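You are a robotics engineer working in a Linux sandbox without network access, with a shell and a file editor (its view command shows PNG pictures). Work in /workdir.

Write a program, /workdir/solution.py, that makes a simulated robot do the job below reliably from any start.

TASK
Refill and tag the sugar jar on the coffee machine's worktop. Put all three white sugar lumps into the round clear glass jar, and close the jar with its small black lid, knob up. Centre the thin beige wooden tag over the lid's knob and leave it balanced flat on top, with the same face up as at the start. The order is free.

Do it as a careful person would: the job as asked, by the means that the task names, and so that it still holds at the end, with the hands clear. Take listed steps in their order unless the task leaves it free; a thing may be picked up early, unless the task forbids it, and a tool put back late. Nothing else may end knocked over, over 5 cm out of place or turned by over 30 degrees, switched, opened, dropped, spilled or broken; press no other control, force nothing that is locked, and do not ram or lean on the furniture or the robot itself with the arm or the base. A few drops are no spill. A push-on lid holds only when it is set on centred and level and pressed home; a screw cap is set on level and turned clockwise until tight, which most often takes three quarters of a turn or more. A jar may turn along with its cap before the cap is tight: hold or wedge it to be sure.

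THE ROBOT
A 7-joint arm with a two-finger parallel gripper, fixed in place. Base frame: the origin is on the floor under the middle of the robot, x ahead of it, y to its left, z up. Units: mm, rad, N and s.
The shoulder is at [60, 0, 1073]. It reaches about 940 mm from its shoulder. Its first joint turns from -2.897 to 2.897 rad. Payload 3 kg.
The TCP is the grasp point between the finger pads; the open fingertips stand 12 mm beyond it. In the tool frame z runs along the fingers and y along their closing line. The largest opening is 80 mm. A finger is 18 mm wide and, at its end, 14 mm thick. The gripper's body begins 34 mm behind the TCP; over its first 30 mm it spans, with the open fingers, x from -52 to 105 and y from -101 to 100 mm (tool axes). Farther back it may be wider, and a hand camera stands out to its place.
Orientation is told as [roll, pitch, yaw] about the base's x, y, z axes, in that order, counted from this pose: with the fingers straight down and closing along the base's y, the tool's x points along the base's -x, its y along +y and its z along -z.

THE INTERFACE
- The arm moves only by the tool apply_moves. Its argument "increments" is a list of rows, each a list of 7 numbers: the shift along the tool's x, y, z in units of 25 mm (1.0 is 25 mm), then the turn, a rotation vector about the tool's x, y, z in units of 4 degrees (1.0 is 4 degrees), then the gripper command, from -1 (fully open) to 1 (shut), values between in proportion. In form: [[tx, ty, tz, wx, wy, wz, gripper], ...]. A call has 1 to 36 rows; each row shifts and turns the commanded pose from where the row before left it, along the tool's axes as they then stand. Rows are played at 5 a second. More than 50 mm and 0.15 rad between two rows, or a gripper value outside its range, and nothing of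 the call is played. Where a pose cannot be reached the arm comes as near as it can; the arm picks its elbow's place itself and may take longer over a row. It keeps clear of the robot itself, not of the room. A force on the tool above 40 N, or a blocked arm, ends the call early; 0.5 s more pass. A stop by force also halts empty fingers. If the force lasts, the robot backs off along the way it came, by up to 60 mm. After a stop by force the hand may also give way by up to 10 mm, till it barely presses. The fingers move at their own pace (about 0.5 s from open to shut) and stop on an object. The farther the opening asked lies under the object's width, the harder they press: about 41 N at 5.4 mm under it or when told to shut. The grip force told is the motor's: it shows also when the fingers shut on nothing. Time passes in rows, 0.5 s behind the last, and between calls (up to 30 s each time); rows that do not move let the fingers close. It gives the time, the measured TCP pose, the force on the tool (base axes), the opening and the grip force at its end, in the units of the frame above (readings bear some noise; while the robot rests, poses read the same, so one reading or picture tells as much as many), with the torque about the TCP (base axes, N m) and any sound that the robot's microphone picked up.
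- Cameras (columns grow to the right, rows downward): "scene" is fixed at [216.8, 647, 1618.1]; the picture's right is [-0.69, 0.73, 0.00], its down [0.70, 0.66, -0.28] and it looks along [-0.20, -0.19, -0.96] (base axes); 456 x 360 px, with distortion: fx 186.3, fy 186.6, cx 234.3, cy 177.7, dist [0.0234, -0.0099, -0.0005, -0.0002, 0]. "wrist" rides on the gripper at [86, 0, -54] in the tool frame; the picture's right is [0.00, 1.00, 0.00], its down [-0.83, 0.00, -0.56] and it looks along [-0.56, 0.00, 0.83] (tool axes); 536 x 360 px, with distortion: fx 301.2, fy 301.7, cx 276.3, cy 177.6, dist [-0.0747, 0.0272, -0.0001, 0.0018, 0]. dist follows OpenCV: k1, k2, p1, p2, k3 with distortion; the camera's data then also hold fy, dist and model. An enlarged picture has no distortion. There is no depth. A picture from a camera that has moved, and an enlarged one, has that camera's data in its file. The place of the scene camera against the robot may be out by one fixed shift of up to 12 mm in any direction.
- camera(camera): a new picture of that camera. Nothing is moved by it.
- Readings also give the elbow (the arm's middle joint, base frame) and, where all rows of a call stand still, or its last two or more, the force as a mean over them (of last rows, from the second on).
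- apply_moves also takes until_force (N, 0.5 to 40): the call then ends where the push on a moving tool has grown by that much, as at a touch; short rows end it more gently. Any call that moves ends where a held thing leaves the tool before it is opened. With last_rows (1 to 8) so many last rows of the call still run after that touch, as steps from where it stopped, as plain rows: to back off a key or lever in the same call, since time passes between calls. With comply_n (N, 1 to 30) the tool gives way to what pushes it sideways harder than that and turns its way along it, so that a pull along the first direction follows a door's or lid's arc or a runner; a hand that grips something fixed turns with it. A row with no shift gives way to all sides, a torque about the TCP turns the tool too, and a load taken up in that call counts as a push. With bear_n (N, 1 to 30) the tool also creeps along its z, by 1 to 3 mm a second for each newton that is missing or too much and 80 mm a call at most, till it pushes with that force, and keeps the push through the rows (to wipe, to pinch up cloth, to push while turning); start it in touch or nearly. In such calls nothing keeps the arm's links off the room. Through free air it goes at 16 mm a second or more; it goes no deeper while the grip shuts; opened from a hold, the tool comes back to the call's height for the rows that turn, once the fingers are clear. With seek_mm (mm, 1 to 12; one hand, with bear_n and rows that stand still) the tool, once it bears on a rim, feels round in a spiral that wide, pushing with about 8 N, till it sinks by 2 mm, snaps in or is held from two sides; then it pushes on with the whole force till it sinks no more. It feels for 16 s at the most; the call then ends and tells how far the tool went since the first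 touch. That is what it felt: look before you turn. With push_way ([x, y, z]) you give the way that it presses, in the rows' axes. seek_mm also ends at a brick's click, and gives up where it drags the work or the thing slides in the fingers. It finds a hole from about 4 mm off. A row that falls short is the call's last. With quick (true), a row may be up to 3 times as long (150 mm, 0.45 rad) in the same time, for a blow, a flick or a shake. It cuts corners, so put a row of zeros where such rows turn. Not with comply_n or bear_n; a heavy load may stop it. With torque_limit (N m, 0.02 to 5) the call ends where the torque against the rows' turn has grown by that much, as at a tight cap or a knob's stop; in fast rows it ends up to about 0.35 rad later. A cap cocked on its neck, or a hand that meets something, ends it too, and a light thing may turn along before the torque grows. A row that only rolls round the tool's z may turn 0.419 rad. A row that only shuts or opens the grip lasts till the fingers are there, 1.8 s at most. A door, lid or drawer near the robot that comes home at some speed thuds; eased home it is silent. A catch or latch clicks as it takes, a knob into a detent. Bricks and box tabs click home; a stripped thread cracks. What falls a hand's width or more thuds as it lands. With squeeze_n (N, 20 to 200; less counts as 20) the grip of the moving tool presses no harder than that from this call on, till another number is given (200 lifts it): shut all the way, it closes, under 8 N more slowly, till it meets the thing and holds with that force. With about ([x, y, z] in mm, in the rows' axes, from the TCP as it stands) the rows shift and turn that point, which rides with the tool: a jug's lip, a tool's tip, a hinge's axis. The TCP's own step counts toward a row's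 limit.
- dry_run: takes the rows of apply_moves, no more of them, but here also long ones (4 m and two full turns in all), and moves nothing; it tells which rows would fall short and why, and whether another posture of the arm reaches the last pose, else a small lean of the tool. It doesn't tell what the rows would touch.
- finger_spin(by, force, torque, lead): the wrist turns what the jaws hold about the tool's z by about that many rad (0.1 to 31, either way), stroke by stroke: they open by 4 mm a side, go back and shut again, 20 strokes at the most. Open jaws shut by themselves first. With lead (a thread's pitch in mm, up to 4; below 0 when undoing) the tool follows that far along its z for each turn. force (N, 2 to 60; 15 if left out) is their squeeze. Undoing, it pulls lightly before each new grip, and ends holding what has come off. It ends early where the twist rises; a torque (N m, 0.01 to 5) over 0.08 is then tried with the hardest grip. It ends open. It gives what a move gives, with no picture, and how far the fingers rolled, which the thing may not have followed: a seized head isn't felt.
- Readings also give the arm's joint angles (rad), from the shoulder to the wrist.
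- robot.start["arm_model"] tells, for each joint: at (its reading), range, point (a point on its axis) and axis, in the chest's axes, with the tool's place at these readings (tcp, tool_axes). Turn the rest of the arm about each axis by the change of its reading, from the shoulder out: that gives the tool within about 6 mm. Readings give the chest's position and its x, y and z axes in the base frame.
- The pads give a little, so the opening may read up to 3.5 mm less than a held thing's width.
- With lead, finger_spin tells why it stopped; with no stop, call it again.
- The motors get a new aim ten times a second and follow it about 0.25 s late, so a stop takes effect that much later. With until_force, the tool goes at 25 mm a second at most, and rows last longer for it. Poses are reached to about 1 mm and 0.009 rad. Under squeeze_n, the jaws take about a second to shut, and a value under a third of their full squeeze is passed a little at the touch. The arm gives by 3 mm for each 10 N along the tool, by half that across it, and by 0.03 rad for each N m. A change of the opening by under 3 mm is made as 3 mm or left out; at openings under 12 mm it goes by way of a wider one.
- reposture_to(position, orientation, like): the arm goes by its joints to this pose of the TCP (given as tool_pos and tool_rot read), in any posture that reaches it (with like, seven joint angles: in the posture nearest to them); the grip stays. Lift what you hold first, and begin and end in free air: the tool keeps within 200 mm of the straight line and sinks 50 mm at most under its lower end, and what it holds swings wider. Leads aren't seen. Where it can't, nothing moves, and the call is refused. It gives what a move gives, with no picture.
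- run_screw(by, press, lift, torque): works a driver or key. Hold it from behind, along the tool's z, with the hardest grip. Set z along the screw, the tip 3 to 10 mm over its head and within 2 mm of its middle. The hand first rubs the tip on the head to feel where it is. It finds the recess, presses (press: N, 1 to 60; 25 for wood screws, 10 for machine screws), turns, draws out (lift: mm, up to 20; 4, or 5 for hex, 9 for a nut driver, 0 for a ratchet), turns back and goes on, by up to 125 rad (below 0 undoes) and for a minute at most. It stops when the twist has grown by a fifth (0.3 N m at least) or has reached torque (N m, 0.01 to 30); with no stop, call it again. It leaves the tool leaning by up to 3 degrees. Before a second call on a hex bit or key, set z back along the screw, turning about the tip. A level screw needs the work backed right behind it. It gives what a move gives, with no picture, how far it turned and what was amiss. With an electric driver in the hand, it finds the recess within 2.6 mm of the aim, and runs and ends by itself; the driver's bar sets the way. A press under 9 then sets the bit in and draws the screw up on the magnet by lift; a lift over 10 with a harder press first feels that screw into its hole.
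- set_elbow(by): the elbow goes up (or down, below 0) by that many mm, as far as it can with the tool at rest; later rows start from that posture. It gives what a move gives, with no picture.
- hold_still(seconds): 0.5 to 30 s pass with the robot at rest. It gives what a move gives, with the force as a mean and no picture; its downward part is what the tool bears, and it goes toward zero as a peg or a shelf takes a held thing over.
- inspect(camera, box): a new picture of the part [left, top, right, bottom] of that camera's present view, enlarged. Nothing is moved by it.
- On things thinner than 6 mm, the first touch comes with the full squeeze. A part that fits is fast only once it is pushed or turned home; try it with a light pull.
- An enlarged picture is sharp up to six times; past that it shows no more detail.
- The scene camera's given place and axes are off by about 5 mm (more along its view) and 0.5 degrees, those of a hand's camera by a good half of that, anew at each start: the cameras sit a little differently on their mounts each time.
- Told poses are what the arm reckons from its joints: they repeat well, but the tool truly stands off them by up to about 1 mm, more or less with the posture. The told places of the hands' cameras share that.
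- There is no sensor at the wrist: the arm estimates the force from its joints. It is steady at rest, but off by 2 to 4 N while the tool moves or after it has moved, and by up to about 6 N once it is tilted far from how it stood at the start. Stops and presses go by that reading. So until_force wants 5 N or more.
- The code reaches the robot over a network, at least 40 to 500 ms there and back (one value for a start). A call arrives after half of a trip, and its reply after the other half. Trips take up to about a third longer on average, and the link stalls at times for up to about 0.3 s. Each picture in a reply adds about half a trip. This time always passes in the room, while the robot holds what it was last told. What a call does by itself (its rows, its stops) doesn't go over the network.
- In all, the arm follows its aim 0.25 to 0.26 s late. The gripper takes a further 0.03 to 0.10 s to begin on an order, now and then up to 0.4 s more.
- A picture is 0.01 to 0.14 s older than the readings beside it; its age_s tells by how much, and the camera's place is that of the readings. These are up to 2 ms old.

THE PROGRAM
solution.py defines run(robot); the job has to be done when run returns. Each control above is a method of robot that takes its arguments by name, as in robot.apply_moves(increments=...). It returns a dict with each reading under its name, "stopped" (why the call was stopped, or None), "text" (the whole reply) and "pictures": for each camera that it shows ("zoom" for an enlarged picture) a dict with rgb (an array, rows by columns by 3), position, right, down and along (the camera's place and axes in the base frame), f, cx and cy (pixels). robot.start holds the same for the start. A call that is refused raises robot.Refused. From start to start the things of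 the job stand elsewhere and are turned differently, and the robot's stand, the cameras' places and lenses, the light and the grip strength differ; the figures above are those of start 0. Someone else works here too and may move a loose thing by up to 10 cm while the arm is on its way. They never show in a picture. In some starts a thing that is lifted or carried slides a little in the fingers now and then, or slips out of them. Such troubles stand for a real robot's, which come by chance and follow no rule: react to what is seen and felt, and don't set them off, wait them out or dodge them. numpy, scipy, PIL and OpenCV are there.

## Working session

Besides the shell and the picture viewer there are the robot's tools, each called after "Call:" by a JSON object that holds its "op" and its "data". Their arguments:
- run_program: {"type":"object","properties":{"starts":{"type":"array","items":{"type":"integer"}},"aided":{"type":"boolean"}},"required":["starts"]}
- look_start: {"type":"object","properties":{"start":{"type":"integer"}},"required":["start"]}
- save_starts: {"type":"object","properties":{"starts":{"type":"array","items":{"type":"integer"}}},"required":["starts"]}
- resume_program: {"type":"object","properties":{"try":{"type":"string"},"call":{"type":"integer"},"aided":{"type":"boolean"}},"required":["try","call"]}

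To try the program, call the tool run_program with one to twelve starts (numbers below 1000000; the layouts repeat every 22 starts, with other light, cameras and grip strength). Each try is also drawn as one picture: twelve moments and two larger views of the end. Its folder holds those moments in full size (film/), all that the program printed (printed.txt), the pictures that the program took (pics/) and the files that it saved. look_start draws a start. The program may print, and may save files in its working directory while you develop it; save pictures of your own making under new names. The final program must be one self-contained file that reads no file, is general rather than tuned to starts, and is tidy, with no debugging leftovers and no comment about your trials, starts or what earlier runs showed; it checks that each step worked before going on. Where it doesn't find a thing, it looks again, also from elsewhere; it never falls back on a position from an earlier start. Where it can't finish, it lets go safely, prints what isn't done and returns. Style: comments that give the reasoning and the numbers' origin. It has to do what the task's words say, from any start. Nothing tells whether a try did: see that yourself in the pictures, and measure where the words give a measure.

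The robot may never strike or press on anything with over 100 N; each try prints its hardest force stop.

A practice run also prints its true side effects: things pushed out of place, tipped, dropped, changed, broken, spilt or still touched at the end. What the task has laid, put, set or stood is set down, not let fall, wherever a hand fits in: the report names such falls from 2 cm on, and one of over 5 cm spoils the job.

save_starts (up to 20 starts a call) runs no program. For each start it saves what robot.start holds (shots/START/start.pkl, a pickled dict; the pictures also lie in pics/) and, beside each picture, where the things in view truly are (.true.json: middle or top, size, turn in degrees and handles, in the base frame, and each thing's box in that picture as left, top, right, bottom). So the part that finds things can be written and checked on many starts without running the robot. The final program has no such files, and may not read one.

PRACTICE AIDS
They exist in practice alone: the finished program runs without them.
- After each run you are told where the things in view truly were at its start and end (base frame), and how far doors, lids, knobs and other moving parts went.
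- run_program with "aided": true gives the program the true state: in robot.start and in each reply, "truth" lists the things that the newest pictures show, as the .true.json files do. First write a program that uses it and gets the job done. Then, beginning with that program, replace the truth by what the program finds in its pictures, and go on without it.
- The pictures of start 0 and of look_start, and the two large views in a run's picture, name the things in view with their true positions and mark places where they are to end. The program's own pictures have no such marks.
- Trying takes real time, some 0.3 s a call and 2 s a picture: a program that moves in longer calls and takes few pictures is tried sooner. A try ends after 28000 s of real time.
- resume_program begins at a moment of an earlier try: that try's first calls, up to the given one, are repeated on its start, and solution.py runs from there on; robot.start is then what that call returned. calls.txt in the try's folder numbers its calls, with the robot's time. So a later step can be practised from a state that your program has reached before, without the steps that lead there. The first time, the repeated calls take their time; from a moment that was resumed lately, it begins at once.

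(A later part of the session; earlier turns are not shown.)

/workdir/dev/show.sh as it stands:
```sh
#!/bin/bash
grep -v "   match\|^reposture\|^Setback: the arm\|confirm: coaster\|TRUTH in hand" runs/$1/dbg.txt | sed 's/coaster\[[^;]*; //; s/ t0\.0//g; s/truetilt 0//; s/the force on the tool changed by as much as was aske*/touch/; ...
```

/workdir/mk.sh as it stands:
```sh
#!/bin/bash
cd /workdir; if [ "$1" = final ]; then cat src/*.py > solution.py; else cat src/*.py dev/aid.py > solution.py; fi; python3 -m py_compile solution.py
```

Call:
{"op": "resume_program", "data": {"try": "020_start71", "call": 23, "aided": true}}

```text
start 71: the program ran to its end; ended at 138 s after 41 calls; force stops 0; side effects: none; picture: runs/026_start71/film.png
truly, at the start (base frame, mm): sugar lump middle [480.0, 377.0, 921.0], turned 99.0 degrees; sugar lump jar middle [270.0, 618.0, 962.0], turned -43.0 degrees; sugar lump middle [538.0, 368.0, 921.0], turned -172.0 degrees; sugar jar lid middle [679.0, 382.0, 941.0], turned -45.0 degrees; wooden jar tag middle [573.0, 446.0, 917.0], turned -46.0 degrees; brewer pod lid middle [546.0, 616.0, 1190.0], turned to -0.0 degrees (shut 0.0, open 85.0); cork coaster middle [679.0, 382.0, 919.0], turned -45.0 degrees
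truly, at the end (base frame, mm): sugar lump middle [480.0, 377.0, 921.0], turned 99.0 degrees; sugar lump jar middle [272.0, 618.0, 962.0], turned -48.0 degrees; sugar lump middle [538.0, 368.0, 921.0], turned -172.0 degrees; sugar lump middle [423.0, 626.0, 921.0], turned 18.0 degrees; sugar jar lid middle [679.0, 382.0, 941.0], turned -45.0 degrees; wooden jar tag middle [573.0, 446.0, 917.0], turned -46.0 degrees; brew button middle [489.0, 588.0, 1114.0], slid to -0.0 (shut 0.0, open 3.0); brewer pod lid middle [546.0, 616.0, 1190.0], turned to -0.0 degrees (shut 0.0, open 85.0); pod coffee brewer middle [608.0, 679.0, 1043.0], turned -45.0 degrees
truly, parts that move: brewer pod lid turns from 0 (shut) to 85 (open) degrees: -0 at the start, -0 to -0 on the way, -0 at the end; brew button slides from 0 (shut) to 3 (open) mm: -0 at the start, -0 to -0 on the way, -0 at the end; brewer cup size dial turns from 0 (shut) to 90 (open) degrees: 0 at the start, 0 to 0 on the way, 0 at the end
from home 1.7 from moved 70.6
Not done: only 0 of the lumps are known to be in the jar.
Not done: the jar isn't back in its place.
Not done: the jar isn't closed.
Not done: the tag isn't on the knob.
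```

```bash
cd /workdir && ./mk.sh; for d in runs/0[12]*; do [ -f $d/dbg.txt ] && sed '/find_room/q' $d/dbg.txt | grep -H --label=$d "TRUTH new" ; done | head; echo ---; dev/show.sh 020_start67 '3,48p' 250
```

```text
runs/025_start71:  TRUTH new place: jar [-163.3 -106.8    0.1] tilt 0 (look 4)
runs/026_start71:  TRUTH new place: jar [-193.  -121.1    0.1] tilt 0 (look 4)
---
[18|5|34s] find_room: [387.6 531.5 915.4] -45.13 mount [ 0.4 42.1 90.8] [-0.21, 0.0, 0.11]
[21|5|70s] approach: [-272.8 -33.3 15.8] [-120.7 -5.7 0. ] open 30 q3 -0.04
Setback: the lump is no longer where it was.
[35|9|95s] take_stock: jar[-178.1 -82.4 0. ] y-0 s1.00; lid[260.8 0.4 8. ] y45 s1.58; tag[103.1 -74.1 0. ] y131 s1.00; lump[ 9.1 -103.7 -0. ] y14 s1.00; lump[-154.3 26.7 0. ] y14 s1.00; lump[-272.3 -33.6 0. ] y55 s1.00
[37|9|110s] approach: [-275.2 -32.4 17.6] [66.8 22.9 0. ] open 30 q3 0.18
Setback: the jar is no longer where it was.
[50|13|130s] take_stock: jar[-178.2 -82.4 0. ] y0 s1.00; lid[260.8 0.2 8. ] y45 s1.57; tag[103.2 -74.3 0. ] y131 s1.00; lump[ 9.2 -103.7 0. ] y15 s1.00; lump[-154.5 26.7 0. ] y14 s1.00; lump[-272.5 -33.5 0. ] y55 s1.00
[53|13|150s] approach: [-273.8 -32.6 16.5] [-125. -11.5 0. ] open 30 q3 0.36
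[55|14|152s] confirm: lump[-272. -33.6 -0. ] y58 s1.00 err[-0.1 0.6 0.4] 
[65|15|170s] confirm: lump[-271.1 -34.4 -0. ] y58 s1.00 err[-0.1 -0.6 0.4] 
[72|15|186s] take: lump w 15.4
[74|15|197s] approach: [-178.2 -82.4 83. ] [0. 0. 0.] open 30 q3 -0.12
[76|16|198s] measure_jar: True jar[-177.4 -82.1 0. ] y0 s1.00 err[0.2 0.3 0.4] 
[82|17|206s] measure_jar: True jar[-177.5 -81.8 0. ] y0 s0.95 err[0.4 0.5 0.4] 
[88|17|221s] approach: [-154.5 26.7 15. ] [-52.7 0. 0. ] open 30 q3 -0.26
 TRUTH new place: lump [-180.9 -93.1 5.6] tilt 90 (look 18)
[90|18|222s] confirm: lump[-153.7 26.7 -0. ] y20 s1.00 err[0.1 0.3 0.4] 
Setback: the hand's way is no longer clear.
[101|21|241s] take_stock: jar[-178.6 -82.4 0. ] y0 s1.00; lid[260.9 0.3 8. ] y45 s1.59; tag[103.1 -74.2 0. ] y132 s1.00; lump[ 9.2 -103.7 0. ] y14 s1.00; lump[-153.7 26.7 -0. ] y20 s1.00
[104|21|261s] approach: [-153.7 26.7 15. ] [-160.1 0. 0. ] open 30 q3 0.07
Setback: the lump is no longer where it was.
[118|25|286s] take_stock: jar[-178.4 -82.6 0. ] y0 s1.00; lid[260.6 0.2 8. ] y45 s1.56; tag[103.1 -74.2 0. ] y132 s1.00; lump[ 9.2 -103.9 0. ] y15 s1.00; lump[-154.3 26.6 0. ] y14 s1.00
[121|25|305s] approach: [-155. 26.2 15.8] [126.6 5.7 0. ] open 30 q3 0.23
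[123|26|307s] confirm: lump[-154.1 26.4 -0. ] y19 s1.00 err[-0.5 0.4 0.4] 
[129|27|317s] confirm: lump[-154.1 26.4 -0. ] y20 s0.98 err[-0.4 0.4 0.4] 
Setback: the fingers didn't get the lump.
[147|30|357s] take_stock: jar[-178.5 -82.5 0. ] y0 s1.00; lid[260.7 0.2 8. ] y45 s1.54; tag[103. -74.1 0. ] y131 s1.00; lump[ 9.1 -103.7 0. ] y14 s1.00; lump[-154.1 26.4 -0. ] y20 s0.98
[153|31|378s] approach: [-155.6 27.4 19.4] [32. 11.5 5.7] open 30 q3 0.07
[155|32|379s] confirm: lump[-154.1 26.7 -0. ] y20 s1.00 err[-0.2 0.6 0.4] 
[159|33|387s] confirm: lump[-154.1 27. -0. ] y20 s1.00 err[-0. 0.8 0.4] 
[166|33|403s] take: lump w 15.2
[167|33|409s] approach: [-178.5 -82.5 83. ] [0. 0. 0.] open 30 q3 0.15
[169|34|410s] measure_jar: True jar[-177.9 -81.9 0. ] y0 s1.00 err[-0. 0.8 0.4] 
[173|35|415s] measure_jar: True jar[-177.7 -82. 0. ] y0 s0.98 err[0.1 0.6 0.4] 
[179|35|429s] approach: [ 9.1 -103.7 15. ] [14.1 0. 0. ] open 30 q3 0.00
 TRUTH new place: lump [-178. -101.6 5.6] tilt 90 (look 36)
 TRUTH new place: lump [-200. -86.8 5.6] tilt 180 (look 36)
[181|36|431s] confirm: lump[ 9.5 -103.7 0. ] y16 s1.00 err[-0.2 0.7 0.4] 
[187|37|441s] confirm: lump[ 9.8 -103.2 -0. ] y16 s1.00 err[0.4 0.8 0.4] 
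[194|37|457s] take: lump w 15.4
[195|37|460s] approach: [-177.7 -82. 83. ] [0. 0. 0.] open 30 q3 0.11
[197|38|462s] measure_jar: True jar[-178.2 -82. 0. ] y0 s1.00 err[-0.3 -0.1 0.4] 
[201|39|467s] measure_jar: True jar[-178.1 -82.1 0. ] y0 s0.98 err[-0.3 -0.2 0.4] 
 TRUTH new place: lump [-203.5 -86.1 5.6] tilt 180 (look 40)
 TRUTH new place: lump [-184.4 -81.1 5.6] tilt 0 (look 40)
[214|42|491s] take_stock: jar[-179.9 -82.1 0. ] y0 s1.00; lid[260.8 0.2 8. ] y45 s1.56; tag[103. -74.1 0. ] y132 s1.00
```

```bash
cd /workdir && dev/show.sh 020_start45 '4,40p' 250 | sed 's/take_stock.*tag\[[^;]*;/stock/'; echo; dev/show.sh 020_start74 '30,110p' 150 | grep -v "confirm\|stop:"
```

```text
[24|6|72s] approach: [-273.6 -32.2 16.5] [-123.8 -11.5 0. ] open 30 q3 0.38
Setback: the lump is no longer where it was.
[38|10|95s] stock lump[ 8.5 -103.2 0. ] y14 s1.00; lump[-154.5 26.8 0. ] y13 s1.00; lump[-272.3 -33.1 0. ] y-27 s1.00
[44|11|113s] approach: [-275.1 -31.7 17.6] [63.2 22.9 0. ] open 30 q3 0.24
[46|12|114s] confirm: lump[-272.4 -32.9 -0. ] y-32 s1.00 err[-1.8 -0.5 0. ] 
Setback: the hand's way is no longer clear.
[57|15|130s] stock lump[ 8.6 -103.3 0. ] y14 s1.00; lump[-154.7 26.8 0. ] y12 s1.00; lump[-272.4 -32.9 -0. ] y-32 s1.00
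[60|15|149s] approach: [-273.7 -32. 16.5] [-121.8 -11.5 0. ] open 30 q3 0.45
Setback: the lump is no longer where it was.
[74|19|172s] stock lump[ 8.6 -103.2 0. ] y14 s1.00; lump[-154.6 27. 0. ] y12 s1.00; lump[-272.4 -32.9 0. ] y-26 s1.00
[80|20|190s] approach: [-275.2 -31.5 17.6] [63.6 22.9 0. ] open 30 q3 0.24
[82|21|191s] confirm: lump[-272.6 -32.8 -0. ] y-32 s1.00 err[-1.9 -0.3 0. ] 
Setback: the hand's way is no longer clear.
[93|24|207s] stock lump[ 8.5 -103.1 0. ] y14 s1.00; lump[-154.5 27.1 0. ] y14 s1.00; lump[-272.6 -32.8 -0. ] y-32 s1.00
[95|24|224s] approach: [-276.8 -35.8 18. ] [125.3 40.1 0. ] open 30 q3 0.35
[97|25|225s] confirm: lump[-272.3 -32.8 -0. ] y-33 s1.00 err[-1.7 -0.6 0. ] 
[103|26|234s] confirm: lump[-272.2 -32.7 0. ] y-32 s1.00 err[-1.5 -0.5 0. ] 
[110|26|248s] take: lump w 15.5
[111|26|256s] approach: [-178.6 -81.6 83. ] [0. 0. 0.] open 30 q3 0.27
[113|27|257s] measure_jar: True jar[-178. -81.1 0. ] y-0 s0.97 err[-0.2 -0.3 0. ] 
[119|28|263s] measure_jar: True jar[-178.1 -80.9 0. ] y-0 s1.00 err[-0.1 -0.1 0. ] 
[125|28|277s] approach: [-154.5 27.1 15. ] [-53.2 0. 0. ] open 30 q3 0.14
 TRUTH new place: lump [-184.5 -71.5 6. ] tilt 90 (look 29)
[127|29|278s] confirm: lump[-154.4 27.8 0. ] y19 s1.00 err[-0.5 -0.1 0. ] 
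[133|30|287s] confirm: lump[-154. 27.7 -0. ] y20 s1.00 err[-0.3 -0.4 0. ] 
Setback: the hand's way is no longer clear.
[144|33|308s] stock lump[ 8.7 -103.5 0. ] y14 s1.00; lump[-154. 27.7 -0. ] y20 s1.00
[146|33|323s] approach: [-155.5 28.6 19.4] [31.6 11.5 5.7] open 30 q3 0.12
[148|34|324s] confirm: lump[-154.5 27.6 -0. ] y20 s1.00 err[-0.7 -0.1 0. ] 
[154|35|333s] confirm: lump[-154.2 27.5 -0. ] y19 s1.00 err[-0.5 -0.4 0. ] 
[161|35|347s] take: lump w 15.1
[162|35|354s] approach: [-178.6 -81.8 83. ] [0. 0. 0.] open 30 q3 0.21
[164|36|355s] measure_jar: True jar[-178.3 -81. 0. ] y-0 s1.00 err[-0.3 -0. 0. ] 
[170|37|361s] measure_jar: True jar[-178.3 -80.9 0. ] y-0 s1.00 err[-0.2 -0. 0. ] 
[176|37|374s] approach: [ 8.7 -103.5 15. ] [13.5 0. 0. ] open 30 q3 0.05
 TRUTH new place: lump [-185.9 -64.5 6. ] tilt 90 (look 38)
 TRUTH new place: lump [-180.2 -84.3 6. ] tilt 90 (look 38)

[120|20|231s] take_stock: jar[-155.6 30.2 0. ] y-0 s1.00; lid[260.2 -0.5 8. ] y45 s1.31; tag[129.5 -81.6 0. ] y75 s1.00
[122|20|245s] approach: [260.2 -0.5 40. ] [0. 0. 0.] open 36 q3 -0.18
[137|22|268s] take: lid w 17.1
[139|22|280s] approach: [-155.9 30.1 120.4] [-45. -0.3 0.2] open 36 q3 0.24
[141|23|281s] measure_jar: True jar[-155.6 29.8 0. ] y-0 s1.00 err[0.2 0.4 0.5] 
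[141|23|281s] measure_held: [-0.1 0. 31.4] tilt 0.4 s0.00 err[ 0.7 -0. 1.3] 
[147|24|289s] measure_held: [-0.1 0. 31.4] tilt 0.4 s0.00 err[ 0.8 -0.7 1.4] 
[148|24|293s] set_on_jar: 0.1
 TRUTH new place: lid [-156.9 29.4 88.5] tilt 0 (look 25)
[153|25|299s] measure_jar: True lid[-156.7 29.2 89. ] y45 s0.52 err[-0. -0.2 0.5] 
[156|25|312s] approach: [129.5 -81.6 15. ] [165.4 0. 0. ] open 62 q3 -0.44
 TRUTH new place: tag [103.3 -18.7 -0.5] tilt 0 (look 27)
Setback: the tag is no longer where it was.
[175|30|347s] take_stock: jar[-156.8 29.8 0. ] y45 s0.00; lid[-156.8 29.8 89. ] y45 s0.73; tag[104.2 -18. 0. ] y75 s1.00
[181|31|362s] approach: [ 96.9 -45.1 15. ] [-15.1 0. 0. ] open 72 q3 -0.07
[202|33|397s] take: tag w 47.0
[203|33|400s] approach: [ -0. -147.7 12. ] [ 0. -0. 0.] open 61.0 q3 0.11
[212|34|419s] put_down: 
 TRUTH new place: tag [ 0.1 -120.5 -0.5] tilt 0 (look 35)
[221|37|432s] take_stock: jar[-156.8 29.7 0. ] y45 s0.00; lid[-156.8 29.7 89. ] y45 s0.73; tag[ 0.5 -120.1 0. ] y90 s1.00
[223|37|442s] approach: [ 0.5 -120.1 15. ] [-0.3 0. 0. ] open 62 q3 0.13
[242|39|469s] take: tag w 47.0
[243|39|474s] approach: [216.8 -20. 19.9] [114.9 -0. 0.1] open 62 q3 0.01
[245|40|475s] measure_held: [ 0.9 0. 11.3] tilt 0.1 s0.00 err[ 0.8 -0.1 1.5] 
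[254|40|494s] approach: [205.6 -24.9 15. ] [114.7 0. 0. ] open 56 q3 0.01
 TRUTH new place: tag [217.2 -19.3 7.5] tilt 0 (look 41)
[273|42|522s] take: tag w 47.1
Setback: the hand finds no room.
[276|42|530s] approach: [ -0. -105.7 4.4] [ 0. -0. 0.2] open 61.1 q3 0.40
[285|43|550s] put_down: 
[294|46|562s] take_stock: jar[-156.8 29.5 0. ] y45 s0.00; lid[-156.8 29.5 89. ] y45 s0.71; tag[ -0.1 -121.6 0. ] y90 s1.00
[300|47|578s] approach: [ -0.1 -121.6 15. ] [0.2 0. 0. ] open 62 q3 0.03
[319|49|604s] take: tag w 47.0
[320|49|611s] approach: [236.7 -39.7 20.2] [149.5 0.1 -0. ] open 62 q3 -0.23
[322|50|612s] measure_held: [ 0.1 -0. 11.5] tilt 0.1 s0.00 err[ 0.5 -0.4 0.7] 
[331|50|632s] approach: [229.2 -51.6 15. ] [148.8 0. 0. ] open 56 q3 -0.20
 TRUTH new place: tag [237. -40.6 7.5] tilt 0 (look 51)
[350|52|659s] take: tag w 47.0
Setback: the hand finds no room.
[353|52|668s] approach: [ -0. -105.8 4. ] [ 0. -0. 0.] open 61.0 q3 0.33
[362|53|688s] put_down: 
[371|56|700s] take_stock: jar[-156.8 29.7 0. ] y45 s0.00; lid[-156.8 29.7 89. ] y45 s0.73; tag[ -0.1 -122.1 0. ] y90 s1.00
[377|57|715s] approach: [ -0.1 -122.1 15. ] [-0.4 0. 0. ] open 62 q3 0.02
[392|59|738s] take: tag w 47.0
[393|59|744s] approach: [217.8 -19.5 19.9] [115.2 -0. -0. ] open 62 q3 -0.09
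[395|60|745s] measure_held: [ 1. -0. 11.4] tilt 0.0 s0.00 err[ 0.5 -0.3 1.1] 
[404|60|765s] approach: [205.5 -25.4 15. ] [115.6 0. 0. ] open 56 q3 -0.09
[423|62|794s] take: tag w 47.1
Setback: the hand finds no room.
[426|62|802s] approach: [ 0. -105.4 4.1] [ 0. 0.1 -0. ] open 61.1 q3 0.31
```

```bash
cd /workdir; ls; wc -l src/*; cat src/a_head.py src/b_geom.py
```

```text
__pycache__
dev
mk.sh
pics
runs
shots
solution.py
src
src_v1
src_v2
src_v3
src_v4
src_v5_before_perch
src_v6
start0
tab.py
truth.py
   47 src/a_head.py
  196 src/b_geom.py
  179 src/c_plan.py
   84 src/d_arm.py
  506 src/e_see.py
  763 src/f_job.py
 1775 total
"""Put three sugar lumps into the glass jar, close it, and balance the wooden tag on the knob.

Everything is found with the hand camera. The brewer's drip grille tells where the brewer and the
furniture round it stand; the worktop's speckle calibrates the camera's mount and gives the
worktop's height. Every move is played through on a model of the whole arm before it is made, and
every thing is measured again just before it is taken or put down, since it may have been moved or
may have slid in the fingers.

Units are mm, rad and N. A pose is [x, y, z, yaw, pitch, roll] in the base frame: yaw turns the
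downward tool about the vertical, then pitch and roll lean it about its own y and x.
"""
import collections
import copy
import heapq
import itertools

import cv2
import numpy as np

# The things' measured sizes.
LUMP = np.array([16.0, 16.0, 12.0])
TAG = np.array([85.0, 48.0, 4.0])
JAR_H = 95.0
JAR_R = 50.0
RIM_R = 33.5            # middle of the bright rim bead ...
RIM_H = 93.2            # ... and its height
LID_R = 36.4
LID_H = 36.0            # from the plug's underside to the knob's top
PLUG_H = 6.0            # the plug sinks into the jar's mouth by its whole height
DISC_H = (5.8, 9.6)     # the lower and upper edge of the lid's disc
KNOB_R = 9.0
COASTER_R = 55.0
COASTER_H = 8.0

SEAT_H = JAR_H - PLUG_H     # where the lid stands on the jar ...
KNOB_H = SEAT_H + LID_H     # ... and the tag on the lid

TIP = 12.0              # the fingertips stand this far beyond the TCP
HOVER = 148.0           # with the TCP this high, the fingertips are above even the closed jar
USUAL_TOP = 915.0       # standard kitchen height: only the first guess for the measurement
UP = np.array([0.0, 0.0, 1.0])


class Trouble(Exception):
    """A step can't be done."""


# ---------------------------------------------------------------------------------- geometry

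def turn(vector):
    return cv2.Rodrigues(np.asarray(vector, float))[0]


def turn_vector(matrix):
    skew = np.array([matrix[2, 1] - matrix[1, 2], matrix[0, 2] - matrix[2, 0],
                     matrix[1, 0] - matrix[0, 1]]) / 2
    sine = np.linalg.norm(skew)
    return skew if sine < 1e-9 else skew / sine * np.arctan2(sine, (np.trace(matrix) - 1) / 2)


FINGERS_DOWN = np.diag([-1.0, 1.0, -1.0])


def axes_of(pose):
    """The tool's axes, as columns."""
    return turn(UP * pose[3]) @ FINGERS_DOWN @ turn([0, pose[4], 0]) @ turn([pose[5], 0, 0])


def pose_of(reading):
    roll, pitch, yaw = reading["tool_rot"]
    # FINGERS_DOWN flips x, so the roll changes its sign on the way into the tool's axes.
    return np.array([*reading["tool_pos"], yaw, pitch, -roll])


def wrap(angle, period=2 * np.pi):
    return (angle + period / 2) % period - period / 2


def shifted(pose, shift):
    return pose + np.r_[shift, 0, 0, 0]


def backed(pose, mm):
    """The pose drawn back along the fingers."""
    return shifted(pose, -axes_of(pose)[:, 2] * mm)


def steps(start, end, mm, rad):
    """Poses from start (left out) to end, at most mm and rad apart."""
    change = end - start
    count = max(np.linalg.norm(change[:3]) / mm, np.abs(change[3:]).sum() / rad, 1)
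    return np.linspace(start, end, int(np.ceil(count)) + 1)[1:]


def path(corners, mm, rad):
    return np.vstack([steps(a, b, mm, rad) for a, b in zip(corners, corners[1:])])


def circle(radius, height, count=48):
    angle = np.arange(count) * 2 * np.pi / count
    return np.column_stack([radius * np.cos(angle), radius * np.sin(angle), np.full(count, height)])


def box_distance(points, box):
    """Signed distance to the box with these ranges along the axes."""
    x, y, z = (np.abs(points[..., i] - (low + high) / 2) - (high - low) / 2
               for i, (low, high) in enumerate(box))
    return (np.sqrt(np.maximum(x, 0) ** 2 + np.maximum(y, 0) ** 2 + np.maximum(z, 0) ** 2)
            + np.minimum(np.maximum(np.maximum(x, y), z), 0))


def box_skin(x, y, z, spacing):
    """Points on the surface of the box with these ranges."""
    lines = [np.linspace(a, b, int(np.ceil(abs(b - a) / spacing)) + 1) for a, b in (x, y, z)]
    grid = np.stack(np.meshgrid(*lines, indexing="ij"), -1)
    skin = np.ones(grid.shape[:3], bool)
    skin[1:-1, 1:-1, 1:-1] = False
    return grid[skin]


class Thing:
    """A loose thing: the middle of its underside, and its axes."""

    def __init__(self, kind, foot, axes=np.eye(3), size=None):
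        self.kind = kind
        self.foot = np.array(foot, float)
        self.axes = axes
        self.size = {"lump": LUMP, "tag": TAG}.get(kind) if size is None else size
        self.score = 0.0    # the share of its outline that the pictures confirm
        self.close = False  # whether it was measured from close by

    @property
    def yaw(self):
        return np.arctan2(self.axes[1, 0], self.axes[0, 0])

    @property
    def tilt(self):
        return np.arccos(min(self.axes[2, 2], 1))

    def placed(self, points):
        return points @ self.axes.T + self.foot

    def changed(self, shift, rotation=(0, 0, 0)):
        return Thing(self.kind, self.foot + shift, turn(rotation) @ self.axes, self.size)

    def carried(self, old, new):
        """The thing after the hand that holds it has gone from one pose to another."""
        rotation = axes_of(new) @ axes_of(old).T
        return Thing(self.kind, new[:3] + rotation @ (self.foot - old[:3]), rotation @ self.axes,
                     self.size)

    def apart(self, other):
        return np.linalg.norm((self.foot - other.foot)[:2])

    def corners(self):
        """The corners of its convex outline in its own axes; of the lid, those of the disc."""
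        if self.kind == "lid":
            return np.vstack([circle(LID_R, h, 36) for h in DISC_H])
        if self.kind == "coaster":
            return np.vstack([circle(COASTER_R, h, 36) for h in (0, COASTER_H)])
        if self.kind == "jar":
            return np.vstack([circle(JAR_R - 8, 0), circle(JAR_R, 25), circle(JAR_R, 70),
                              circle(LID_R, JAR_H)])
        return np.array(list(itertools.product((-0.5, 0.5), (-0.5, 0.5), (0, 1)))) * self.size

    def distance(self, points):
        """Signed distance of the points from the thing."""
        local = (points - self.foot) @ self.axes
        if self.size is not None:
            return box_distance(local, self.size[:, None] * [(-0.5, 0.5), (-0.5, 0.5), (0, 1)])
        radius, height = np.hypot(local[..., 0], local[..., 1]), local[..., 2]

        def drum(r, top):
            side, end = radius - r, np.abs(height - top / 2) - top / 2
            return (np.hypot(np.maximum(side, 0), np.maximum(end, 0))
                    + np.minimum(np.maximum(side, end), 0))

        if self.kind == "coaster":
            return drum(COASTER_R, COASTER_H)
        if self.kind == "lid":
            return np.minimum(drum(LID_R, 15), drum(KNOB_R, LID_H))
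        # The jar's shoulder slopes in by 30 degrees from 70 mm up.
        return np.maximum(drum(JAR_R, JAR_H), 0.866 * (radius - JAR_R) + 0.5 * (height - 72))


class Room:
    """The fixed furniture, as measured from the middle of the drip tray's front edge:
    u runs to the right, v toward the wall and h up from the worktop."""

    WORKTOP = ((-290, 345), (-190, 430))
    TRAY = ((-68, 68), (-2, 320), (0, 23))
    BREWER = [((-62, 62), (138, 320), (0, 257)),        # column and tank
              ((-67, 67), (6, 250), (175, 257)),        # head, with the brew button
              ((-14, 14), (38, 78), (150, 175)),        # spout
              ((66, 88), (84, 116), (188, 220)),        # cup size dial
              ((-50, 50), (-10, 150), (257, 292))]      # pod lid and its handle
    AROUND = [((-290, 360), (100, 430), (468, 1400)),   # wall cupboard
              ((-180, 240), (74, 100), (468, 1400)),    # its doors, which stand ajar
              ((-80, 140), (48, 74), (468, 1400)),
              ((-28, 102), (4, 48), (498, 542)),        # their knobs
              ((195, 325), (235, 365), (0, 372)),       # water pitcher
              ((275, 320), (180, 240), (55, 245)),      # its handle
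              ((345, 1100), (-270, 430), (-915, 14)),   # range
              ((345, 1100), (-80, 430), (640, 1400)),   # its hood
              ((-420, 1100), (400, 600), (-915, 1400))]  # wall and door frame
    ALL = [TRAY] + BREWER + AROUND

    def __init__(self, origin, yaw):
        self.origin = np.array(origin, float)
        self.yaw = yaw
        self.axes = turn(UP * yaw)

    @property
    def top(self):
        return self.origin[2]

    @property
    def facing(self):
        """The tool's yaw at which the hand camera looks toward the wall."""
        return self.yaw + np.pi / 2

    def at(self, u, v, h):
        return self.origin + self.axes @ [u, v, h]

    def local(self, points):
        return (points - self.origin) @ self.axes

    def inset(self, points):
        """How far inside the worktop's edges the points lie."""
        local = self.local(points)
        (left, right), (front, back) = self.WORKTOP
        u, v = local[..., 0], local[..., 1]
        return np.minimum(np.minimum(u - left, right - u), np.minimum(v - front, back - v))

    def distance(self, points, boxes=ALL, within=np.inf):
        """How far the points are from the nearest of the boxes, up to the given distance."""
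        local = self.local(points)
        flat, boxes = local.reshape(-1, 3), np.array(boxes, float)
        near = ((boxes[..., 0] < flat.max(0) + within) & (boxes[..., 1] > flat.min(0) - within))
        gaps = [box_distance(local, box) for box in boxes[near.all(1)]]
        return np.min(gaps + [np.full(local.shape[:-1], within)], axis=0)
```

```bash
cd /workdir; cat src/c_plan.py src/d_arm.py
```

```text
# ---------------------------------------------------------------------------- the arm's model

# The hand's outline in the tool frame, measured in pictures of it.
HAND = np.vstack([
    box_skin((-21, 21), (-101, 100), (-34, -56), 14),       # body, thinner toward the fingers
    box_skin((-28, 28), (-101, 100), (-70, -112), 22),
    box_skin((-52, -30), (-16, 16), (-43, -82), 14),        # block on the side
    box_skin((72, 106), (-15, 15), (-46, -84), 19),         # camera ...
    np.linspace([35, 0, -96], [70, 0, -78], 3),             # ... and its stalk
    box_skin((-37, 37), (-91, -45), (-116, -156), 25),      # guiding grip on the wrist
    box_skin((-6, 6), (50, 106), (-90, -131), 28)])         # cable
# One finger, with y counted from its pad: 15 mm thick at the pad, 26 mm from 23 mm farther back.
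FINGER = np.vstack([box_skin((-9, 9), (0, 15), (TIP, -6), 6),
                    box_skin((-10, 10), (14, 21), (-14, -15), 7),
                    box_skin((-10, 10), (14, 26), (-23, -34), 12)])


def fingers(opening):
    one = FINGER + [0, opening / 2, 0]
    return np.vstack([one, one * [1, -1, 1]])


class Chain:
    """The arm's joints. The arm follows a line with the least joint motion, and so does this."""

    def __init__(self, start):
        model, chest = start["arm_model"], np.array(start["chest position"])
        self.home = np.array(model["at"])
        self.limits = np.array(model["range"])
        self.points = np.array(model["point"]) + chest
        self.lines = np.array(model["axis"])
        self.tcp = np.array(model["tcp"]) + chest
        self.tool_axes = np.array(model["tool_axes"]).T

    def frames(self, joints):
        """The TCP, the tool's axes, and each joint's place and axis."""
        rotation, shift, points, lines = np.eye(3), np.zeros(3), [], []
        for point, line, angle in zip(self.points, self.lines, joints - self.home):
            points.append(rotation @ point + shift)
            lines.append(rotation @ line)
            step = turn(lines[-1] * angle)
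            rotation, shift = step @ rotation, step @ (shift - points[-1]) + points[-1]
        return (rotation @ self.tcp + shift, rotation @ self.tool_axes,
                np.array(points), np.array(lines))

    def spare(self, joints):
        """The least angle left to a limit. Under 0.5 rad the elbow is all but stretched."""
        return min(*(joints - self.limits[:, 0]), *(self.limits[:, 1] - joints), joints[3] - 0.5)

    def follow(self, joints, poses):
        """The joint angles at each pose in turn, or None if they come within 0.1 rad of a limit.
        To get away from where it is already that tight, the arm may use up the rest."""
        track, spare = [], self.spare(joints)
        least = min(np.clip(spare - 0.1, 0, 0.1), spare - 0.01)
        for pose in poses:
            axes = axes_of(pose)
            for _ in range(6):
                tcp, now, points, lines = self.frames(joints)
                miss = np.r_[(pose[:3] - tcp) / 1000, turn_vector(axes @ now.T)]
                if np.linalg.norm(miss) < 0.002:
                    break
                slope = np.vstack([np.cross(lines, tcp - points).T / 1000, lines.T])
                joints = joints + slope.T @ np.linalg.solve(slope @ slope.T + 1e-4 * np.eye(6), miss)
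            else:
                return None
            if self.spare(joints) < least:
                return None
            track.append(joints)
        return track

    def balls(self, joints, pose):
        """Spheres that cover wrist and forearm (fitted to pictures): middles and radii."""
        tcp, axes, points, lines = self.frames(joints)
        wrist, forearm, across, back = points[5], lines[4], lines[5], -axes[:, 2]
        balls = [(tcp + back * d, 47) for d in (150, 178, 207, 245)]
        balls += [((tcp + back * 207 + wrist) / 2, 52), (points[3], 80)]
        balls += [(wrist - forearm * d + across * s, r) for d, s, r in (
            (0, -12, 54), (0, 35, 54), (0, 80, 57), (60, 85, 48), (120, 75, 45), (170, 40, 56),
            (220, 0, 64), (280, 0, 64))]
        return (np.array([b for b, _ in balls]) + pose[:3] - tcp, np.array([r for _, r in balls]))


class Planner:
    """Plays moves through on the model and tells how near they come to anything."""

    TIGHT = 6.0     # the least gap at a grasp: the error of the room's place and of the model
    ROOMY = 20.0    # kept free on the way, where start and goal allow it

    def __init__(self, chain, room, things, opening, load=None):
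        self.chain, self.room, self.things = chain, room, things
        self.fingers = fingers(opening)
        self.outline = np.vstack([HAND, self.fingers] + ([] if load is None else [load]))

    def hand_gap(self, pose):
        points = self.outline @ axes_of(pose).T + pose[:3]
        gaps = self.room.distance(points, within=30.0)
        # The camera measures close by where the fingers go and where loose things stand,
        # so 4 mm less will do for those.
        gaps[len(HAND):] += 4
        for thing in self.things:
            if thing.distance(points.mean(0)) < 200:
                gaps = np.minimum(gaps, thing.distance(points) + 4)
        return min(gaps.min(), points[:len(HAND), 2].min() - self.room.top)

    def arm_gap(self, joints, pose):
        middles, radii = self.chain.balls(joints, pose)
        gaps = [self.room.distance(middles, within=110.0), middles[:, 2] - self.room.top]
        gaps += [thing.distance(middles) for thing in self.things]
        # The links' places are known less well than the hand's.
        return (np.min(gaps, axis=0) - radii).min() - 2

    def clear(self, joints, poses, wanted=TIGHT):
        """The last joint angles, if the arm follows the poses with the wanted gaps; else None."""
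        wanted = np.broadcast_to(wanted, len(poses))
        if any(self.hand_gap(p) < w for p, w in zip(poses[::-1], wanted[::-1])):
            return None
        track = self.chain.follow(joints, poses)
        if track is None or any(self.arm_gap(q, p) < w for q, p, w in zip(track, poses, wanted)):
            return None
        return track[-1]

    def arrivals(self, joints, start, goal):
        """The goal, with its yaw counted on from the start's each way that the wrist can turn,
        and about the joint angles with which the arm would get there."""
        # The last joint takes up the change of yaw, less the arm's swing about the shoulder.
        x0, y0, _ = start[:3] - self.chain.points[0]
        x1, y1, _ = goal[:3] - self.chain.points[0]
        swing = wrap(np.arctan2(y1, x1) - np.arctan2(y0, x0))
        low, high = self.chain.limits[6]
        short = wrap(goal[3] - start[3])
        for spin in (short, short - np.copysign(2 * np.pi, short)):
            if low - 0.5 < joints[6] + swing - spin < high + 0.5:
                end = np.r_[goal[:3], start[3] + spin, goal[4:]]
                via = np.r_[self.room.at(0, -180, 200), start[3] + spin / 2, 0, 0]
                track = (self.chain.follow(joints, steps(start, end, 60, 0.4))
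                         or self.chain.follow(joints, path([start, via, end], 60, 0.4)))
                if track:
                    yield end, track[-1]

    def ways_out(self, pose):
        """Ways from the pose: back along the fingers, then upright to the air before the brewer."""
        ways = [[]]
        height = self.room.local(pose[:3])[2]
        for rise in {max(h - height, 0) for h in (HOVER, 200)}:
            lifted = [backed(pose, rise / -axes_of(pose)[2, 2])] if rise > 2 else []
            ways += [lifted] if lifted else []
            last = ([pose] + lifted)[-1]
            u, v, h = self.room.local(last[:3])
            ways += [lifted + [np.r_[self.room.at(u, front, h), pose[3], 0, 0]]
                     for front in (-70, -130, -180) if v > front + 10]
        return ways

    def route(self, joints, start, goal, height=HOVER):
        """The shortest clear route, as (corners, joint angles at the goal), or None."""
        gap_start = min(self.hand_gap(start), self.arm_gap(joints, start))
        for end, arrival in self.arrivals(joints, start, goal):
            gap_end = min(self.hand_gap(end), self.arm_gap(arrival, end))
            if gap_end < self.TIGHT - 2:
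                continue
            routes = [np.array([start, *out, *back[::-1], end])
                      for out in self.ways_out(start) for back in self.ways_out(end)]
            routes.sort(key=lambda r: (np.linalg.norm(np.diff(r[:, :3], axis=0), axis=1) + 40).sum())
            for corners in routes:
                poses = path(corners, 20, 0.15)
                gone, left = poses[:, :3] - start[:3], poses[:, :3] - end[:3]
                # Away from either end the fingertips stay above the jar, wherever it may be now.
                lowest = np.minimum(start[2] + np.hypot(gone[:, 0], gone[:, 1]) * 0.9,
                                    end[2] + np.hypot(left[:, 0], left[:, 1]) * 0.9)
                if (poses[:, 2] + 3 < lowest.clip(max=self.room.top + height)).any():
                    continue
                # Near either end the gap need only grow from what it is there.
                wanted = np.minimum(gap_start - 2 + np.linalg.norm(gone, axis=1) / 25,
                                    gap_end - 2 + np.linalg.norm(left, axis=1) / 25)
                last = self.clear(joints, poses, wanted.clip(max=self.ROOMY))
                if last is not None:
                    return corners[1:], last
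        return None


# ------------------------------------------------------------------------------ moving the arm

class Arm:
    """The robot's controls, in terms of poses and openings."""

    def __init__(self, robot):
        self.robot = robot
        self.reading = robot.start
        self.asked = self.opening

    @property
    def pose(self):
        return pose_of(self.reading)

    @property
    def joints(self):
        return np.array(self.reading["joint angles"])

    @property
    def opening(self):
        return self.reading["gripper_width"]

    def play(self, poses, **limits):
        """One row for each pose. Returns whether a force ended the move."""
        rows = []
        for old, new in zip([self.pose, *poses], poses):
            axes = axes_of(old)
            rows.append(np.r_[(new - old)[:3] @ axes / 25,
                              np.degrees(turn_vector(axes.T @ axes_of(new))) / 4,
                              np.clip(1 - self.asked / 40, -1, 1)].tolist())
        for first in range(0, len(rows), 36):
            self.reading = self.robot.apply_moves(increments=rows[first:first + 36], **limits)
            stopped = self.reading["stopped"]
            if stopped and "as much as was asked" in stopped:
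                return True
            if stopped:
                raise Trouble(f"the arm {stopped}")
        return False

    def near(self, pose):
        """The pose with its yaw counted the short way from the present one."""
        yaw = self.pose[3]
        return np.r_[pose[:3], yaw + wrap(pose[3] - yaw), pose[4:]]

    def sweep(self, corners, mm=30):
        """Through free air. The arm lags by over a row, so it waits two rows at each corner."""
        poses = []
        for old, new in zip([self.pose, *corners], corners):
            poses += [*steps(old, new, mm, 0.11), new, new]
        self.play(poses)
        if np.linalg.norm((self.pose - corners[-1])[:3]) > 12:
            raise Trouble("the arm fell short of its goal")

    def go(self, pose):
        """A careful straight move that ends at rest, within a fraction of a millimetre."""
        for _ in range(2):
            if self.feel(pose, 12, 5):
                raise Trouble("the hand met something on its way")
            self.rest()
            miss = np.abs(self.near(pose) - self.pose)
            if miss[:3].max() < 0.4 and miss[3:].max() < 0.004:
                break

    def feel(self, pose, force=7, mm=2):
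        """A slow straight move that ends at a touch. The force reading is up to 4 N off."""
        return self.play(list(steps(self.pose, self.near(pose), mm, 0.02)), until_force=force)

    def grip(self, opening, **limits):
        self.asked = opening
        self.play([self.pose] * (7 if opening == 0 else 4), **limits)

    def reposture(self, like):
        """The same pose, with the joints as near as can be to these angles."""
        try:
            self.reading = self.robot.reposture_to(
                position=self.reading["tool_pos"], orientation=self.reading["tool_rot"],
                like=[float(angle) for angle in like])
        except self.robot.Refused:
            print("The arm keeps its posture.")

    def rest(self):
        self.reading = self.robot.hold_still(seconds=0.5)
```

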